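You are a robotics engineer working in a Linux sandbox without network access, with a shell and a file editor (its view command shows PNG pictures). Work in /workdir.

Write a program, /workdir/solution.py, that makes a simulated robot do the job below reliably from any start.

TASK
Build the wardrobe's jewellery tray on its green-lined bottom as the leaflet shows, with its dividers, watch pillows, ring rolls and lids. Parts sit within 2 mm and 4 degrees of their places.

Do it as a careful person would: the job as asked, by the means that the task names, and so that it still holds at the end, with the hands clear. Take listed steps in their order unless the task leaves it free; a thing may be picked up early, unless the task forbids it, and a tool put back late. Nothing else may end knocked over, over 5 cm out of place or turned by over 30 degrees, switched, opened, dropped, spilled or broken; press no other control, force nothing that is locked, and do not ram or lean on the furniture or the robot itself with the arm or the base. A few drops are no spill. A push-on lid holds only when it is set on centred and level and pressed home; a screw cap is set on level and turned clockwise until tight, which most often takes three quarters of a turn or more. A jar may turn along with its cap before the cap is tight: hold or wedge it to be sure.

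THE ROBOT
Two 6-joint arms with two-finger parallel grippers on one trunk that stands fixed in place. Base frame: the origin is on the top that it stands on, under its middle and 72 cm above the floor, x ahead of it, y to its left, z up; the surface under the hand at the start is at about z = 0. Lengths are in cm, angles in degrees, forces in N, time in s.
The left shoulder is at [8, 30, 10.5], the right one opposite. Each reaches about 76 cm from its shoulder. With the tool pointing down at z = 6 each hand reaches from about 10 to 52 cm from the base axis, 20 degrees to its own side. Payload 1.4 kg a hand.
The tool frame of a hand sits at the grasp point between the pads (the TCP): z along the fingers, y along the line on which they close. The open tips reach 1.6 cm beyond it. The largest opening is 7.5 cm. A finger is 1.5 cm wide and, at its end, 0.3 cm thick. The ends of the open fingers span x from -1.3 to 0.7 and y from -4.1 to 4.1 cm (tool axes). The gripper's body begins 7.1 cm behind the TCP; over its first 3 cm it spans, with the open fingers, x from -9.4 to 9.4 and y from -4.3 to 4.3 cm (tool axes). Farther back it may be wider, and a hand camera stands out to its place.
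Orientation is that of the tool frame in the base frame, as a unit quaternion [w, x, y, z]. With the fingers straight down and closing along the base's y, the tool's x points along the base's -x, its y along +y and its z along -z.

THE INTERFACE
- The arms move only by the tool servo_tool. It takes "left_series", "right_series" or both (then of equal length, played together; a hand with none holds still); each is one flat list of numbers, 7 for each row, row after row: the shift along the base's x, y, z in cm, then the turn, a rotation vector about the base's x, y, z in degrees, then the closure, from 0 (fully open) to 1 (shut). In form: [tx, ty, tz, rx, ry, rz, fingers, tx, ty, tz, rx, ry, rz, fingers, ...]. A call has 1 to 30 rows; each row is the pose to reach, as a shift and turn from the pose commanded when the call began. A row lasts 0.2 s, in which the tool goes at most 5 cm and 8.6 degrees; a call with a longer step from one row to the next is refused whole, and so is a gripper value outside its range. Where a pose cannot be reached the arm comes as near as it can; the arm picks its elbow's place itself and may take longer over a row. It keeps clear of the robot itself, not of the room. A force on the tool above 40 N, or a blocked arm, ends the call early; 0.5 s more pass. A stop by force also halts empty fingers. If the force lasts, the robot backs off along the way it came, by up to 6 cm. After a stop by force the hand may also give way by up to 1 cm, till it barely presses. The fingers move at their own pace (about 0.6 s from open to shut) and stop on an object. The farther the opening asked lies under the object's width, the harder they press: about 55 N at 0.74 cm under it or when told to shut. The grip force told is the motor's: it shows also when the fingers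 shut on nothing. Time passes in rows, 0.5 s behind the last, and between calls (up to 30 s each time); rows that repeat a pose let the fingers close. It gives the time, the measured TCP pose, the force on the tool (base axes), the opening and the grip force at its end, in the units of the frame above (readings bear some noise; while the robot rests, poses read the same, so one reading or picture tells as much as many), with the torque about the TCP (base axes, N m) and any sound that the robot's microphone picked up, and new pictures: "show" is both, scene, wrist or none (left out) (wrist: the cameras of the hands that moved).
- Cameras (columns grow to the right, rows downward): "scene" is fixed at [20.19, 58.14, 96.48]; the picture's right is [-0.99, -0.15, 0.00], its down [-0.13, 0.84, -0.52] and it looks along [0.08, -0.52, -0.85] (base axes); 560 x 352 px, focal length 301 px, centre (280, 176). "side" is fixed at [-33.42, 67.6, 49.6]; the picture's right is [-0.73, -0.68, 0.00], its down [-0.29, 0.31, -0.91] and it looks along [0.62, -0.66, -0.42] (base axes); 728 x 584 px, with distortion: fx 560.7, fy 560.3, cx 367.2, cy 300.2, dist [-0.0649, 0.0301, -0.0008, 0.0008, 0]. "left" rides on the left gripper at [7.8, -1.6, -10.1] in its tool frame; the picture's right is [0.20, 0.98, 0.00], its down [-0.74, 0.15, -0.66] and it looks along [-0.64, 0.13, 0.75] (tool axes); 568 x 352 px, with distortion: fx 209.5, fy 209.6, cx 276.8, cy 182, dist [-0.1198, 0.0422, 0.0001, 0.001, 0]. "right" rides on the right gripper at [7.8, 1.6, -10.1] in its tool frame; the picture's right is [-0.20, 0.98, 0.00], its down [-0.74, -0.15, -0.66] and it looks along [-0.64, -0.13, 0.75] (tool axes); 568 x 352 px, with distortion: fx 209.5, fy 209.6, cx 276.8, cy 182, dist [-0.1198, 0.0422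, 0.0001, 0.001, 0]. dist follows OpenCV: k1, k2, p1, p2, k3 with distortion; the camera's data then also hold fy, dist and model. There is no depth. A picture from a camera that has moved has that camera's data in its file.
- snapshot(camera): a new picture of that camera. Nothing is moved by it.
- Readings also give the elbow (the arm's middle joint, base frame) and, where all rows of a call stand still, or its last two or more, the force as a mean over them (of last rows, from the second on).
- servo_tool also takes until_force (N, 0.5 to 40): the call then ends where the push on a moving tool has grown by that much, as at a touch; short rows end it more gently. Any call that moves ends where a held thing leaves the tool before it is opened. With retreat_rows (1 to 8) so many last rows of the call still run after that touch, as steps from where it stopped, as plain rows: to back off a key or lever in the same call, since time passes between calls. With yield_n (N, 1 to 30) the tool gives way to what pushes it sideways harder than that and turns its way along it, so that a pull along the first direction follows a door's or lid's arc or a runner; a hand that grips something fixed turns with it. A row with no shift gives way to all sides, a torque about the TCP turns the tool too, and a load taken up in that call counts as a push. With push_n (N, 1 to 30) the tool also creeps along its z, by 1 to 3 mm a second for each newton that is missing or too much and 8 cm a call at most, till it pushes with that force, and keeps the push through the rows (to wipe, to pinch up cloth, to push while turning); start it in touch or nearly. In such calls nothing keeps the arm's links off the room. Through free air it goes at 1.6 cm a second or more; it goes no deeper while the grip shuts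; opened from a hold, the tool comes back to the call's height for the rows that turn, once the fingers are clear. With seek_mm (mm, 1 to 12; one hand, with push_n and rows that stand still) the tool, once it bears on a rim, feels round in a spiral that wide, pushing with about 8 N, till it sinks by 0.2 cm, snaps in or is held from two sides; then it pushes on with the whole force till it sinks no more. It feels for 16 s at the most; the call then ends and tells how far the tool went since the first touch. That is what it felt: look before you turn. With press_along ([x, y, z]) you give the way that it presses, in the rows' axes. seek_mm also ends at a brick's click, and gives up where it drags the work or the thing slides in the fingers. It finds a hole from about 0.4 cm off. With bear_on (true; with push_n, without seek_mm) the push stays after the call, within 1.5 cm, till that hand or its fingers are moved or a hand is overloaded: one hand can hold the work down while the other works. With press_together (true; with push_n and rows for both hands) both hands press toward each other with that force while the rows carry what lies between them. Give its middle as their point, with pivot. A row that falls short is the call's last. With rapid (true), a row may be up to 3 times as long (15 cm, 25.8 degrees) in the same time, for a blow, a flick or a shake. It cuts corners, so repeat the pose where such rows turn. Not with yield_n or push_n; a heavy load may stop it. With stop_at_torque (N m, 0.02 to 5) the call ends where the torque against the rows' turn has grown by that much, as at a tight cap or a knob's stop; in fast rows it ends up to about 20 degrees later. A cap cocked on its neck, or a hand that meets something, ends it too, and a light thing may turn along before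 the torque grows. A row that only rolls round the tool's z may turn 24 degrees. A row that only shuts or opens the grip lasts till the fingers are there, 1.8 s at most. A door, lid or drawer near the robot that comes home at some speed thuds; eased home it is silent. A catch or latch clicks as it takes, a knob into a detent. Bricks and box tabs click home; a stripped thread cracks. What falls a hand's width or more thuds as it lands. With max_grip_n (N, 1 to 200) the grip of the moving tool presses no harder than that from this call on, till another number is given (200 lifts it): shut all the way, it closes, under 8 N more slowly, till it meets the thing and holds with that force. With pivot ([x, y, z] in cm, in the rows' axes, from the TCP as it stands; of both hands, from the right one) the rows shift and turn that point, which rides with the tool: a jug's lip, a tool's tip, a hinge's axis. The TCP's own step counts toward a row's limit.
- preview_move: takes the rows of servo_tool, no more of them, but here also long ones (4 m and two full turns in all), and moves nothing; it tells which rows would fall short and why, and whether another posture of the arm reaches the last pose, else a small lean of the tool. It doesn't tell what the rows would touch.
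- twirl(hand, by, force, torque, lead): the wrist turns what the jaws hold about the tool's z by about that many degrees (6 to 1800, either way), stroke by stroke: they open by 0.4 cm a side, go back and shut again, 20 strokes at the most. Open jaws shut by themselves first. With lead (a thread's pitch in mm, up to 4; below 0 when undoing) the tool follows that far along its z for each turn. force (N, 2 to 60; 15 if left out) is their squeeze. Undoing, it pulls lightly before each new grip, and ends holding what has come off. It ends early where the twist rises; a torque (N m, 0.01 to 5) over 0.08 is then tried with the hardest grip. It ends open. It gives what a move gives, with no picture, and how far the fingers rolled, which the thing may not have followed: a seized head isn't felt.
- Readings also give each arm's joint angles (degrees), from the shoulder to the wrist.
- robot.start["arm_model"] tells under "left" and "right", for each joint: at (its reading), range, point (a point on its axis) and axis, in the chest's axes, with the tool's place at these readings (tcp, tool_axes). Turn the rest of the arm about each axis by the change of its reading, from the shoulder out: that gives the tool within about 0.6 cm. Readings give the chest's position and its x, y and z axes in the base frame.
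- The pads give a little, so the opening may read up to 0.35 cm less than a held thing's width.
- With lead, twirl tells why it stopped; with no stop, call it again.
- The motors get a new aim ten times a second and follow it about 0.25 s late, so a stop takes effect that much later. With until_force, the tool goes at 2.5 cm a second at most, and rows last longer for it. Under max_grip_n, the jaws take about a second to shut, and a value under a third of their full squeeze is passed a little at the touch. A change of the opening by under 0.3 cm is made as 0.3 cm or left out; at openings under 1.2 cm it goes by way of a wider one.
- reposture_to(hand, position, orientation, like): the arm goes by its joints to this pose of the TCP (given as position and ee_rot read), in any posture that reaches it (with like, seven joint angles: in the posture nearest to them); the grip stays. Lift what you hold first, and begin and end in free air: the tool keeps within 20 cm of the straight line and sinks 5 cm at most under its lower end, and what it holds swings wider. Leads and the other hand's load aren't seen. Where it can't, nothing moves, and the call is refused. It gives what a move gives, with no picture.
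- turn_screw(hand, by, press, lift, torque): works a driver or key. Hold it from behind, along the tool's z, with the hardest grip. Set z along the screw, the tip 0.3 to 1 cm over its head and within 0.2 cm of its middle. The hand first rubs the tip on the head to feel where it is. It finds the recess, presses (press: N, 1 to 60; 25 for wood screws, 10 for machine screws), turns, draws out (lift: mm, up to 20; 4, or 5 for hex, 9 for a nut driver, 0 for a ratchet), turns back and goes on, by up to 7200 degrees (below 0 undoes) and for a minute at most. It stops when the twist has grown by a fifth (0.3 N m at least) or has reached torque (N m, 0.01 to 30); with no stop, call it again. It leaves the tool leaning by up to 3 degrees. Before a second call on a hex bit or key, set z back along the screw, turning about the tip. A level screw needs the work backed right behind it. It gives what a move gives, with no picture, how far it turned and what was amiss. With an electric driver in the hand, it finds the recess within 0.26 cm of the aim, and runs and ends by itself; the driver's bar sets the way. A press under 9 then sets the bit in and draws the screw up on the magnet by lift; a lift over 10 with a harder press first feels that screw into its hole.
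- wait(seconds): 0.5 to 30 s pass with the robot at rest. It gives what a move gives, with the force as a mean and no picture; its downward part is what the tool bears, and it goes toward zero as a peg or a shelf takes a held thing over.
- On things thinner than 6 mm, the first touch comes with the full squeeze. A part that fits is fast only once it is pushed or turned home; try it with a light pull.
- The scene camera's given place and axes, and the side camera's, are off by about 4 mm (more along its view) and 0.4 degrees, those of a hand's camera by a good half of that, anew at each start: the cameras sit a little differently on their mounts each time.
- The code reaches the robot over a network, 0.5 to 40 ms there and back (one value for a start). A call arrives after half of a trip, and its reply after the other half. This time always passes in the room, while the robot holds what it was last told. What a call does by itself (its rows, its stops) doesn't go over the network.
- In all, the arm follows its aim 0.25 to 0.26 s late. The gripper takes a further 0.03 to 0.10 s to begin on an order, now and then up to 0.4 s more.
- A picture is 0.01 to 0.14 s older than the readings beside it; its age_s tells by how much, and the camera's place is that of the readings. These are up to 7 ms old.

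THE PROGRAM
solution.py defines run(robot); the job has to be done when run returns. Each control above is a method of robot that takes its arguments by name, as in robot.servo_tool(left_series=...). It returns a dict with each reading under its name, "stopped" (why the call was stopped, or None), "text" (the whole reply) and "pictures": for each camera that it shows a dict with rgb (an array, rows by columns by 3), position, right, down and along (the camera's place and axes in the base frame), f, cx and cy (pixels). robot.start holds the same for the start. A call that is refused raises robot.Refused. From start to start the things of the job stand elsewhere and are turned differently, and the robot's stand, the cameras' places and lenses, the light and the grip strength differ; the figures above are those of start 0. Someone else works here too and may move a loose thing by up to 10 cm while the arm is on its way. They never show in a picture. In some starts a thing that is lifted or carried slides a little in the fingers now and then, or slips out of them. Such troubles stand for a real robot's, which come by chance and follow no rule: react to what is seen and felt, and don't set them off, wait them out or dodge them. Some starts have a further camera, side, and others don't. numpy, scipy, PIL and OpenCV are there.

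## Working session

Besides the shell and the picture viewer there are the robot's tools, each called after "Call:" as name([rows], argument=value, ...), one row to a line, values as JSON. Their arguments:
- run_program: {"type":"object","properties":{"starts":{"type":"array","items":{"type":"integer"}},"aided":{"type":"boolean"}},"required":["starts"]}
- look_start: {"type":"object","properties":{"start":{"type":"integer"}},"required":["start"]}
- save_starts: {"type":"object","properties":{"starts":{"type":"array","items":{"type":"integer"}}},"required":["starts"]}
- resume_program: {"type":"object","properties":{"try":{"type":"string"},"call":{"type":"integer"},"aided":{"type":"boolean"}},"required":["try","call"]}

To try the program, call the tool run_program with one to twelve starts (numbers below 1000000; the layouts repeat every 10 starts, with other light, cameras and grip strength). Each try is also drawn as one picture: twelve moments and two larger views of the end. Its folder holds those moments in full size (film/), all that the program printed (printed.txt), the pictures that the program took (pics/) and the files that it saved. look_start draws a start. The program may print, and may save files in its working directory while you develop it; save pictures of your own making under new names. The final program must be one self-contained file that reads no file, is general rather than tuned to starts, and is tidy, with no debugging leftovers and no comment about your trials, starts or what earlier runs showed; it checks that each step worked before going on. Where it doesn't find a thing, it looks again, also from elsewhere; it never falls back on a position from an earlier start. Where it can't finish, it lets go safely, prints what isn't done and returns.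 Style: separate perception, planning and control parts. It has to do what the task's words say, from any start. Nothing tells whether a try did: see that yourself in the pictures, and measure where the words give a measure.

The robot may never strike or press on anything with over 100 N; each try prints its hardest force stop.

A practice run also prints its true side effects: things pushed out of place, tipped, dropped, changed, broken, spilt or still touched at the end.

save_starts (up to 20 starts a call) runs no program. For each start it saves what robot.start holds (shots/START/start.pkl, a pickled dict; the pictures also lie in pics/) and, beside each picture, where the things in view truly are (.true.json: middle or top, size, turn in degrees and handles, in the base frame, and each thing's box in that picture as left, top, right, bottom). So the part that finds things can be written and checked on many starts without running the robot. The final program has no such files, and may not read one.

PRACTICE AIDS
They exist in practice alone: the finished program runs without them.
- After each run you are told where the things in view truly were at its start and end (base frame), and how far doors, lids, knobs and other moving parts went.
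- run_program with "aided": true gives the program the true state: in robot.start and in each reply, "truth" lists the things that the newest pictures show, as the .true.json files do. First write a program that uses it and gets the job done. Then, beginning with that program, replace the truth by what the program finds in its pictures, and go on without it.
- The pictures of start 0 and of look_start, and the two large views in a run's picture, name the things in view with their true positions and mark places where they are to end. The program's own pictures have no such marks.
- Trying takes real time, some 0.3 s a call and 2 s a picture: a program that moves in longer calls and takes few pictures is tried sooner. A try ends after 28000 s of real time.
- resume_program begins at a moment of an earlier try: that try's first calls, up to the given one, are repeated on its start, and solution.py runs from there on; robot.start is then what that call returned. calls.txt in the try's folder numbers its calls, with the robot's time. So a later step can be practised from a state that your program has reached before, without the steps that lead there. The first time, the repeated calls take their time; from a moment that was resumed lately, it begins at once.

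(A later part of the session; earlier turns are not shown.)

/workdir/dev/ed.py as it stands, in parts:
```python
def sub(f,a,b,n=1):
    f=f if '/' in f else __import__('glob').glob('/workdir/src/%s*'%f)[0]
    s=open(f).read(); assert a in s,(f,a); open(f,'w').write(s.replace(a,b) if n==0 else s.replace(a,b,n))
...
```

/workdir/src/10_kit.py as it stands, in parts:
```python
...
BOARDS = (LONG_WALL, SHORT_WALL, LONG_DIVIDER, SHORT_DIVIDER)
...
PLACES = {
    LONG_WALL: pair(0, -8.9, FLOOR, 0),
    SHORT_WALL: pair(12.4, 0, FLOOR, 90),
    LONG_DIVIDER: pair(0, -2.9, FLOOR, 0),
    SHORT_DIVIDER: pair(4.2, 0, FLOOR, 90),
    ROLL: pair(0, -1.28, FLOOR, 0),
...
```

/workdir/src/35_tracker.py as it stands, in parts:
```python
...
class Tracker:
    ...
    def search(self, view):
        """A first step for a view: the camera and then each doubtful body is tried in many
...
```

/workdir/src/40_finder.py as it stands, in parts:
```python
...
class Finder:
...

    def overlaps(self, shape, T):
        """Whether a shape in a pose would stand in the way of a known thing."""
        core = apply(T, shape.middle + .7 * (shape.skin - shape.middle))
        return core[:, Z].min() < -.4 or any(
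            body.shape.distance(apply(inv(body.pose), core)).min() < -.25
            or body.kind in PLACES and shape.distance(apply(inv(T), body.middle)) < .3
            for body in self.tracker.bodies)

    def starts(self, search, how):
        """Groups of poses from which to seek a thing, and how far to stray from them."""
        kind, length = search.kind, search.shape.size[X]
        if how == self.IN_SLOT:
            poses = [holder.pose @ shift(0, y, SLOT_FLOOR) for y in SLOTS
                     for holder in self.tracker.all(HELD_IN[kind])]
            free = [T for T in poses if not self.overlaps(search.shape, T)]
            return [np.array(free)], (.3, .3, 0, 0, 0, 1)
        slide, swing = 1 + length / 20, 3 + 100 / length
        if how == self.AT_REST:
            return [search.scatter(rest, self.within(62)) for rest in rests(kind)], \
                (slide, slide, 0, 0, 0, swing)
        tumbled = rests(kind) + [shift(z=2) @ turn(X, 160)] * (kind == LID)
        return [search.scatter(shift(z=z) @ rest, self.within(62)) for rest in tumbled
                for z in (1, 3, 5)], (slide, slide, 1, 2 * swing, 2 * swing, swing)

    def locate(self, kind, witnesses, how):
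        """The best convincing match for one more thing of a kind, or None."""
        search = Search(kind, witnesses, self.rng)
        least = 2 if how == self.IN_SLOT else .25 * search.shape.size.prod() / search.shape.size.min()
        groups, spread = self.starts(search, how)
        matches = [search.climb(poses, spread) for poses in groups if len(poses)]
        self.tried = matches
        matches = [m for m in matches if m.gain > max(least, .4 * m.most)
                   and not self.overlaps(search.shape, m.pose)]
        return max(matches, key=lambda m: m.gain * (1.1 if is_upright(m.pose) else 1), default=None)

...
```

```bash
cd /workdir && cat build.py dev/aid.py dev/hooks.py dev/run_aided.py dev/run_survey.py dev/t15.py dev/lib.py dev/ed.py dev/cp.py dev/v.py dev/t10.py
```

```text
import sys,glob; sys.path.insert(0,'/workdir')
src=''.join(open(f).read() for f in sorted(glob.glob('/workdir/src/[0-9]*.py')))
if len(sys.argv)>1:
    from tools import truth
    keep=('name','centre','yaw','tilt','foot_top_z')
    src+='\nALLTRUE=%r\n'%{s:[{k:t[k] for k in keep} for t in truth(s)+truth(s+10)] for s in range(10)}
    src+='RESUME=%r\n'%(sys.argv[2] if len(sys.argv)>2 else None)
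    src+=open('/workdir/dev/aid.py').read()+open('/workdir/dev/hooks.py').read()+open('/workdir/dev/%s.py'%sys.argv[1]).read()
compile(src,'solution.py','exec'); open('/workdir/solution.py','w').write(src)
NAMES={'lined tray bottom':BOTTOM,'long tray wall':LONG_WALL,'short tray wall':SHORT_WALL,'long divider':LONG_DIVIDER,'short divider':SHORT_DIVIDER,'watch pillow':PILLOW,'ring roll':ROLL,'cell lid':LID,'long board holder':LONG_HOLDER,'short board holder':SHORT_HOLDER,'leaflet':LEAFLET}
def true_pose(t):
    k=NAMES[t['name']]; T=flat(*t['centre'][:2],t['foot_top_z'][0],t['yaw'])
    if 'HOLDER' in k.upper(): T=T@turn(Z,90*('short' in k))
    return k,T
def draw(view,scale=2):
    im=cv2.resize(view.rgb.astype(np.uint8),None,fx=scale,fy=scale,interpolation=cv2.INTER_CUBIC)
    E=getattr(view,'edges',None)
    if E is not None:
        for u,m,w in zip(E.uv,E.met,E.worth):
            x,y=((u+.5)*scale).astype(int); k=1+(w>.5 and scale>1.2); im[y:y+k,x:x+k]=(0,255,255) if m>.3 else (255,0,255)
    return im[::-1,::-1] if view.camera in SIDES else im
def aided_bodies(tr,things,noise=0,rng=np.random.default_rng(0)):
    uniq={}
    for t in things:
        if not any(t['name']==u['name'] and norm(np.subtract(t['centre'],u['centre']))<1 for u in uniq.values()): uniq[len(uniq)]=t
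    for t in uniq.values():
        k,T=true_pose(t); sp=np.array([.3,.3,.03,.3,.3,1.5])
        if t['tilt']>45: T=flat(*t['centre'][:2],.6,t['yaw'])@turn(X,90)@shift(z=-2.25)
        if k==BOTTOM: sp[2:5]=.2,.7,.7
        tr.put(tr.lost(k)[0],nudge(T,noise*rng.normal(size=6)*sp*[1,1,0,0,0,1]),sp)
    for kind,hk in ((LONG_DIVIDER,LONG_HOLDER),(SHORT_DIVIDER,SHORT_HOLDER)):
        if not any(b.kind==hk for b in tr.bodies):
            a,b=[b for b in tr.bodies if b.kind==kind]; w=min([c for c in tr.bodies if c.kind==SHORT_WALL],key=lambda c:norm(c.middle-a.middle)) if kind==SHORT_DIVIDER else None
            if (a.middle[0]>b.middle[0]) if w is None else norm(w.middle-a.middle)>norm(w.middle-b.middle): a,b=b,a
            c=a.middle*1.5-b.middle*.5; tr.put(tr.lost(hk)[0],flat(c[0],c[1],0,heading(a.pose)),[.3,.3,.03,.3,.3,1.5])
class AnyTable:
    def holds(self,P): return ((P[...,0]>8)&(P[...,0]<60)&(np.abs(P[...,1])<55)&(norm(np.abs(P[...,:2])-(6,30),axis=-1)>11)).all(-1)
LEAF={0:(60.4,-24.9,-90),1:(63.5,-50,-93),2:(63.2,-22.4,-93),3:(56.8,-54.3,-94),4:(59.9,-10,-90),5:(59.4,-9.6,-92),6:(63,-2.5,-94),7:(61.3,-8,-84),8:(61,-11,-90),9:(56.3,-17.4,-93)}
TRAYS=[(25,-2),(32,-9),(32,13),(29,-23),(48,25),(32,22.5),(33,22.5),(41,27),(26,23),(29,20)]
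def layout_of(things):
    c=[t for t in things if 'bottom' in t['name']][0]['centre'][:2]
    return int(np.argmin(norm(np.array(TRAYS)-c,axis=1)))
def with_leaflet(things):
    x,y,a=LEAF[layout_of(things)]
    return [t for t in things if t['name']!='leaflet']+[dict(name='leaflet',centre=[x,y,11.8],yaw=a,tilt=0,foot_top_z=[0,23])]
def survey_data(s):
    """tracker, planner, [(camera, picture, readings)]"""
    st,out=pickle.load(open(glob.glob('/workdir/runs/*_start%d/survey.pkl'%s)[0],'rb')); tr=Tracker(st); pl=Planner(tr)
    mount={c:inv(read_pose(st,c))@camera_pose(st['pictures'][c]) for c in SIDES}
    def readings(Ts):
        r={}
        for c,T in Ts.items(): r.update({c+'_position':T[:3,3],c+'_ee_rot':np.roll(Rotation.from_matrix(T[:3,:3]).as_quat(),1),c+'_gripper_width':7.5})
        return r
    rest={c:tr.hands[c].chain.forward(RAISED+(-60 if c=='left' else 60,0,0,0,0,0)) for c in SIDES}
    shots=[(c,p,st) for c,p in st['pictures'].items()]
    for c,r in out:
        p=r['pictures'][c]; Ts=dict(rest)
        if c in SIDES: Ts[c]=camera_pose(p)@inv(mount[c])
        shots.append((c,p,readings(Ts)))
    things=st['truth']+[t for c,r in out for t in r['truth']]+truth(s%10)+truth(s%10+10)
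    return tr,pl,shots,things

def body_error(b,things):
    best=(99,0,0)
    for t in things:
        if NAMES.get(t['name'])==b.kind:
            G=true_pose(t)[1]; per=360 if b.kind in (LONG_WALL,SHORT_WALL,LEAFLET) else 180
            best=min(best,(norm(np.array(t['centre'][:2])-b.middle[:2]),abs((heading(G)-heading(b.pose)+per/2)%per-per/2),b.middle[2]-t['centre'][2]))
    return best
def short(kind): return kind[0]+kind.split()[-1][:2]

# ---- development hooks
import pickle, time, os, sys, traceback
np.set_printoptions(linewidth=200,precision=2,suppress=True)
DEV=SimpleNamespace(calls=0,t=0,log=open('log.txt','w',buffering=1),views=0,t0=time.time(),truth=None,rec=[],last=None)
def note(*a):
    print('[%d|%d|%.0f]'%(DEV.calls,DEV.views,DEV.t),*[(' '.join('%.2f'%v for v in x.ravel()) if isinstance(x,np.ndarray) else x) for x in a],file=DEV.log)
class Spy:
    def __init__(s,r): s.r=r; s.start=r.start; s.Refused=r.Refused
    def __getattr__(s,n):
        f=getattr(s.r,n)
        def g(**k):
            DEV.calls+=1; rep=f(**k); DEV.t=rep.get('t',DEV.t); DEV.last=rep
            if rep.get('truth'): DEV.truth=rep['truth']
            if rep.get('stopped') or any(w in rep['text'] for w in ('out of reach','thud','sound','heard')): note('REPLY',rep['text'][:400].replace('\n',' | '))
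            return rep
        return g
_observe=Tracker.observe
def observe(self,view):
    sup=_observe(self,view); DEV.views+=1
    os.makedirs('v',exist_ok=True); im=np.ascontiguousarray(draw(view,1.5)[...,::-1])
    cv2.putText(im,'%d c%d %s'%(DEV.views,DEV.calls,view.camera),(30,20),0,.6,(0,255,255),2); cv2.imwrite('v/%03d.jpg'%DEV.views,im)
    held=[b for b in self.bodies if isinstance(b.parent,Hand)]
    if VERBOSE: note('  view',view.camera,'H',*['%d/%.2f'%sup[b] for b in held],'|',*['%s%.1f'%(b.kind[0]+b.kind.split()[-1][0],s.share) for b,s in sup.items() if s.expected>12 and b not in held])
    return sup
Tracker.observe=observe
class P(pickle.Pickler):
    def persistent_id(s,o):
        if isinstance(o,Spy): return 'robot'
        if isinstance(o,Shape): return next(k for k,v in SHAPES.items() if v is o)
        if isinstance(o,type) and globals().get(o.__name__) is o and o.__module__==Tracker.__module__: return 'class:'+o.__name__
class U(pickle.Unpickler):
    def persistent_load(s,k): return DEV.robot if k=='robot' else globals()[k[6:]] if k.startswith('class:') else SHAPES[k]
def checkpoint(b):
    os.makedirs('cp',exist_ok=True)
    with open('cp/%04d.pkl'%DEV.calls,'wb') as f: P(f).dump((b,DEV.calls,DEV.views))
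    note('CHECKPOINT %.0fs'%(time.time()-DEV.t0))
def restore(path):
    b,DEV.calls,DEV.views=U(open(path,'rb')).load(); return b
def show_truth(b):
    for t in DEV.truth or []:
        c=np.array(t['centre']); k=NAMES.get(t['name'])
        if k in KIT and norm(c-b.tray.middle)<16: note('   true',k,apply(inv(b.tray.pose),c),'yaw %.1f'%((t['yaw']-heading(b.tray.pose)+45)%90-45),'tilt',t['tilt'])

_lead=Arm.lead
def lead(self,poses,*a,**k):
    _lead(self,poses,*a,**k)
    if VERBOSE: note('    lead',len(poses),'dq',self.hand.joints-self.posture(),'q',*self.hand.joints.round().astype(int),'F',*np.round(DEV.last[self.side+'_wrist_force']).astype(int),'w',self.hand.opening)
Arm.lead=lead
VERBOSE=True
def run(robot):
    DEV.robot=robot=Spy(robot)
    if RESUME: b=restore(RESUME)
    else:
        b=Builder(robot); things=robot.start['truth']
        aided_bodies(b.tracker,with_leaflet(things+ALLTRUE[layout_of(things)]))
        b.planner.tray=[x for x in b.tracker.bodies if x.kind==BOTTOM][0]; b.planner.bare_table=AnyTable()
        for c,p in robot.start['pictures'].items(): b.tracker.observe(b.tracker.view(c,p))
    try: b.build()
    except Exception: note(traceback.format_exc()[-900:])
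    show_truth(b); note('END %.0fs'%(time.time()-DEV.t0))
VERBOSE=False
def run(robot):
    DEV.robot=robot=Spy(robot); b=Builder(robot); out=[]
    def snap(c):
        r=robot.snapshot(camera=c); out.append((c,{k:v for k,v in r.items() if k not in ('text',)}))
    for side in SIDES: b.arms[side].travel(np.r_[b.arms[side].hand.joints[0],RAISED[1:]]); b.park(side)
    for c in robot.start['pictures']:
        if c not in SIDES: snap(c)
    for side,sg in (('left',1),('right',-1)):
        for tg in ((14,54),(40,42),(42,12),(14,12)):
            b.arms[side].travel(b.planner.viewpoint(side,np.array([tg[0],sg*tg[1],0]),18)); snap(side)
        b.park(side)
    pickle.dump((robot.start,out),open('survey.pkl','wb'))
exec(open('/workdir/dev/lib.py').read())
import os
for s in map(int,sys.argv[1:]):
    tr,pl,shots,things=survey_data(s); views=[]; t0=time.time(); things=with_leaflet(things)
    for c,p,r in shots:
        if c=='side' and s%2==int('ODD' in os.environ): continue
        tr.follow(r); views.append(tr.view(c,p))
    F=Finder(tr); F.first_look(views); F.take_stock(views); F.first=[]
    def err(b):
        e=body_error(b,things); return '' if e[0]<.7 and e[1]<3 and abs(e[2])<.4 or e[0]==99 else '(%.1f,%d,z%.1f)'%e
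    print(s,'%.0fs'%(time.time()-t0),'first',len(F.first),*['%s%s %s%s'%('' if b.known else 'LOST:',short(b.kind),'|'.join('%d/%.1f'%(m.gain,m.gain/(m.most+1e-9)) for m in getattr(b,'tried',[])[-2:]),err(b) if b.known else '') for b in tr.stock])
    if 'PIC' in os.environ: sheet([draw(v,1) for v in views if v.camera!='side'],3,'/workdir/tmp/a.png')
    print('   first',*['%s%.1f'%(short(k),body_error(SimpleNamespace(kind=k,pose=T,middle=apply(T,SHAPES[k].middle)),things)[0]) for k,T in F.first],end='')
    print('   ev',*[(b.evidence[0]-b.evidence[1:2 if is_upright(b.pose) else 4].max()).round(1) for b in tr.bodies if b.kind in BOARDS[:2]])
import sys,pickle,time,glob; sys.path[:0]=['/workdir','/workdir/dev']
from tools import *
for f in sorted(glob.glob('/workdir/src/[0-9]*.py')): exec(compile(open(f).read(),f,'exec'))
np.set_printoptions(linewidth=200,precision=2,suppress=True)
exec(open('/workdir/dev/aid.py').read())
def sub(f,a,b,n=1):
    f=f if '/' in f else __import__('glob').glob('/workdir/src/%s*'%f)[0]
    s=open(f).read(); assert a in s,(f,a); open(f,'w').write(s.replace(a,b) if n==0 else s.replace(a,b,n))
def span(f,a,z,b):
    """replace from marker a up to (not including) marker z"""
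    f=f if '/' in f else __import__('glob').glob('/workdir/src/%s*'%f)[0]
    s=open(f).read(); i=s.index(a); j=s.index(z,i+1) if z else len(s); open(f,'w').write(s[:i]+b+s[j:])
exec(open('/workdir/dev/lib.py').read())
import os; os.chdir('/workdir/tmp'); VERBOSE=False
exec(open('/workdir/dev/hooks.py').read()); DEV.robot=None; DEV.log=sys.stdout; os.chdir('/workdir')
import sys,glob,cv2,numpy as np
d=sorted(glob.glob('/workdir/runs/*'))[-1] if sys.argv[1]=='-' else glob.glob('/workdir/runs/%s*'%sys.argv[1])[0]
ims=[cv2.imread('%s/v/%03d.jpg'%(d,int(k))) for k in sys.argv[2:]]
h,w=max(i.shape[0] for i in ims),max(i.shape[1] for i in ims); cols=1 if len(ims)==1 else 2
S=np.zeros(((len(ims)+cols-1)//cols*h,cols*w,3),np.uint8)
for k,i in enumerate(ims): S[k//cols*h:k//cols*h+i.shape[0],k%cols*w:k%cols*w+i.shape[1]]=i
cv2.imwrite('/workdir/tmp/a.png',S)
exec(open('/workdir/dev/lib.py').read())
for s in map(int,sys.argv[1:]):
    st=load(s); tr=Tracker(st); aided_bodies(tr,with_leaflet(truth(s)+truth(s+10)))
    pl=Planner(tr); pl.tray=[b for b in tr.bodies if b.kind==BOTTOM][0]; pl.bare_table=AnyTable(); t0=time.time(); out=[]
    if s==4: pl.tray.value=flat(36,23,.3,-169)
    if s==7: pl.tray.value=flat(36,27,.3,5)
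    for side in SIDES: tr.hands[side].joints=pl.rest(side)
    def go(side,T):
        q,m=pl.reach(side,T); h=tr.hands[side]; path=pl.path(side,q); h.joints=q
        return path
    for kind,places in PLACES.items():
        places=list(places); todo=[b for b in tr.bodies if b.kind==kind]
        for it in range(8):
            if not places: break
            try:
                p=pl.direct_pick(todo,places); tag=''
                if not p: p=pl.relay_pick(todo,places); tag='*'
                if not p: out.append('NO %s'%kind); break
                side,body,g=p; h=tr.hands[side]; tr.hands[other_side(side)].joints=pl.rest(other_side(side)); h.opening=g.opening
                T=body.pose@g.pose; go(side,pl.highest(side,T@shift(z=-g.depth),(4,2,0))); up=is_upright(body.pose)
                h.joints=pl.reach(side,pl.highest(side,T,(6.5,5,3.5,2.2)))[0]; g=squared(g); body.parent=h; body.value=inv(g.pose); h.opening=g.width
                if not up:
                    offer,g2=pl.hand_over(side,body,g); go(side,offer@g.pose); side=other_side(side); h=tr.hands[side]; h.opening=g2.opening; go(side,offer@g2.pose@shift(z=-5)); tag+='H'
                    h.joints=pl.reach(side,offer@g2.pose)[0]; g=g2; body.parent=h; body.value=inv(g.pose); tr.hands[other_side(side)].joints=pl.rest(other_side(side))
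                if tag:
                    S=pl.spot(side,body,g,places); go(side,pl.highest(side,S@g.pose,(5,3.5,2.2))); body.parent=None; body.value=S; tag+='(%d,%d,%d)'%(*S[:2,3],heading(S))
                else:
                    c,place,seat=next(pl.fittings(side,body,places,g)); go(side,pl.tray.pose@shift(z=ENTRY[kind]+1.3)@seat@g.pose)
                    body.parent=pl.tray; body.value=seat; places=[p for p in places if p is not place]; todo.remove(body)
                out.append('%s:%s%d%s'%(''.join(w[0] for w in kind.split()),side[0].upper(),np.degrees(np.arccos(min(1,abs(g.pose[2,2])))).round(),tag))
            except Trouble as e: out.append(str(e)); break
    print(s,'%.0fs'%(time.time()-t0),*out)
```

```bash
cd /workdir && python - <<'E'
exec(open('dev/ed.py').read())
sub('40','''    def overlaps(self, shape, T):
        """Whether a shape in a pose would stand in the way of a known thing."""''','''    def overlaps(self, shape, T, how):
        """Whether a shape in a pose would stand in the way of a known thing."""''')
sub('40','''            for body in self.tracker.bodies)

    def starts''','''            for body in self.tracker.bodies if body.kind in PLACES or how != self.IN_SLOT)

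    def starts''')
sub('40','self.overlaps(search.shape, T)]','self.overlaps(search.shape, T, how)]')
sub('40','''m.gain > max(least, .4 * m.most)
                   and not self.overlaps(search.shape, m.pose)]''','''m.gain > max(least, fill * m.most)
                   and not self.overlaps(search.shape, m.pose, how)]''')
sub('40','''        groups, spread = self.starts(search, how)
''','''        groups, spread = self.starts(search, how)
        fill = .6 if kind in BOARDS and how != self.IN_SLOT else .4
''')
E
(python dev/t15.py 40 41 42 43 44 > tmp/f1.txt 2>&1 &  python dev/t15.py 45 46 47 48 49 > tmp/f2.txt 2>&1; wait); cat tmp/f1.txt tmp/f2.txt | cut -c1-420
```

```text
40 38s first 0 lwa 186/0.9 lwa 173/0.9 swa 115/0.9 swa 94/0.8 ldi 42/0.9 ldi 25/0.9 sdi 18/0.8 sdi 17/0.8 rro 55/0.8|47/0.6 rro 53/0.8|40/0.5 wpi 167/0.9|126/0.7 wpi 86/0.8|66/0.7 lli 146/0.9 lli 108/0.8 bbo 1007/0.9 lho 809/0.7 sho 538/0.7 lle 
   first   ev 11.6 13.7 9.3 9.4
41 49s first 0 lwa 196/0.9 lwa 89/0.8|-118/-0.5 swa 262/0.9 swa 150/0.8 ldi 43/0.8 ldi 28/0.9 sdi 53/0.9 sdi 32/0.9 rro 85/0.8|75/0.7 rro 81/0.8|68/0.6 wpi 159/0.7|126/0.6 wpi 106/0.7|76/0.5 lli 180/0.8 lli 161/0.8 bbo 1023/0.9 lho 692/0.8 sho 513/0.6 lle (2.0,3,z0.0)
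   first   ev 9.5 8.4 13.0 12.3
42 46s first 0 lwa 193/0.7 lwa 216/0.9|-31/-0.1 swa 92/0.8 swa 85/0.9 ldi 44/0.9 ldi 26/0.6 sdi 28/0.8 sdi 21/0.9 rro 69/0.8|64/0.7 rro 67/0.8|63/0.7 wpi 119/0.9|89/0.6 wpi 100/0.9|91/0.8 lli 136/0.8 lli 91/0.9 bbo 1590/0.9 lho 709/0.8 sho 538/0.7 lle (1.0,1,z0.0)
   first   ev 15.0 11.1 8.6 4.8
43 55s first 0 lwa 202/0.9 lwa 431/0.9|326/0.7 swa 109/0.8 swa 95/0.8 ldi 54/0.9 ldi 29/0.8 sdi 27/0.9 sdi 23/0.9 rro 96/0.8|86/0.7 rro 93/0.8|85/0.7 wpi 160/0.9|130/0.7 wpi 121/0.9|112/0.9 lli 173/0.8 lli 118/0.9 bbo 1436/0.9 lho 909/0.8 sho 578/0.8 lle (0.9,2,z0.0)
   first   ev 10.2 19.9 3.3 1.6
44 44s first 0 lwa 167/0.9(0.8,0,z-0.0) lwa 114/0.8(0.8,0,z-0.1) swa 116/0.9(0.7,0,z-0.1) swa 98/0.8 ldi 31/0.8(0.9,0,z-0.0) ldi 20/0.9(0.8,0,z0.0) sdi 14/0.6(0.7,0,z-0.0) sdi 12/0.9(0.7,0,z0.0) rro 93/0.8|83/0.7(0.8,0,z0.0) rro 61/0.8|53/0.6(0.7,0,z0.0) wpi 84/0.8|81/0.8(1.1,5,z0.0) wpi 85/0.7|79/0.8(0.7,0,z-0.0) lli 131/0.8(0.8,0,z0.0) lli 104/0.9 bbo 987/0.9(0.8,0,z-0.0) lho 557/0.7(0.7,0,z-0.0) sho 428/0.7(0.9,0,
   first   ev 11.9 11.9 5.6 4.4
45 48s first 0 lwa 250/0.9 lwa 356/0.9|155/0.4 swa 116/0.9 swa 63/0.9 ldi 78/0.8 ldi 45/0.9 sdi 36/0.8 sdi 11/0.6 rro 77/0.8|60/0.5 rro 69/0.8|55/0.6 wpi 164/0.8|133/0.7 wpi 118/0.8|74/0.5 lli 113/0.8 lli 112/0.7 bbo 1799/0.9 lho 997/0.8 sho 391/0.6 lle (0.7,4,z0.0)
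   first   ev 12.9 29.9 7.2 4.1
46 42s first 0 lwa 160/0.9 lwa 128/0.9|168/0.9 swa 86/0.8 swa 56/0.8 ldi 26/0.9 ldi 26/0.8 sdi 6/0.9 sdi 6/0.9 rro 84/0.9|80/0.8 rro 82/0.8|73/0.7 wpi 124/0.8|105/0.8 wpi 123/0.9|106/0.8 lli 221/0.9 lli 138/0.9 bbo 1569/0.9 lho 510/0.7 sho 406/0.8 lle 
   first   ev 5.5 0.3 3.9 2.1
47 54s first 0 lwa 294/0.9 lwa 257/0.9|-27/-0.1 swa 185/0.9 swa 96/0.6 ldi 62/0.9 ldi 46/1.0 sdi 58/0.6(0.9,0,z-0.0) sdi 16/0.6 rro 89/0.8|75/0.6 rro 67/0.8|61/0.7 wpi 189/0.9|139/0.7 wpi 136/0.9|91/0.6 lli 227/0.8 lli 182/0.9 bbo 1526/0.9 lho 887/0.9 sho 443/0.6 lle 
   first   ev 19.4 12.6 7.8 6.7
48 47s first 0 lwa 254/0.9|111/0.4 lwa 219/0.9|108/0.4 swa 120/0.8 swa 93/0.7(0.7,0,z-0.1) ldi 52/0.9 ldi 47/1.0 sdi 24/0.6 sdi 18/0.9 rro 95/0.8|76/0.6(0.7,0,z0.0) rro 91/0.8|77/0.6(0.8,0,z-0.0) wpi 116/0.9|101/0.8 wpi 92/0.8|81/0.7(0.2,9,z0.0) lli 190/0.8 lli 165/0.8 bbo 1476/0.9 lho 926/1.0 sho 405/0.6(0.7,0,z-0.0) lle (1.4,2,z0.0)
   first   ev 19.8 9.2 6.0 5.5
49 52s first 0 lwa 198/0.9 lwa 118/0.9|106/0.7 swa 197/0.9 swa 92/0.8 ldi 34/0.9 ldi 32/0.9 sdi 28/0.8 sdi 19/0.7 rro 116/0.8|97/0.6 rro 110/0.8|93/0.6 wpi 146/0.8|122/0.7 wpi 142/0.9|115/0.8 lli 222/0.9 lli 205/0.9 bbo 1573/0.9 lho 791/0.9 sho 624/0.7 lle (0.8,3,z0.0)
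   first   ev 11.5 4.8 7.6 8.6
```

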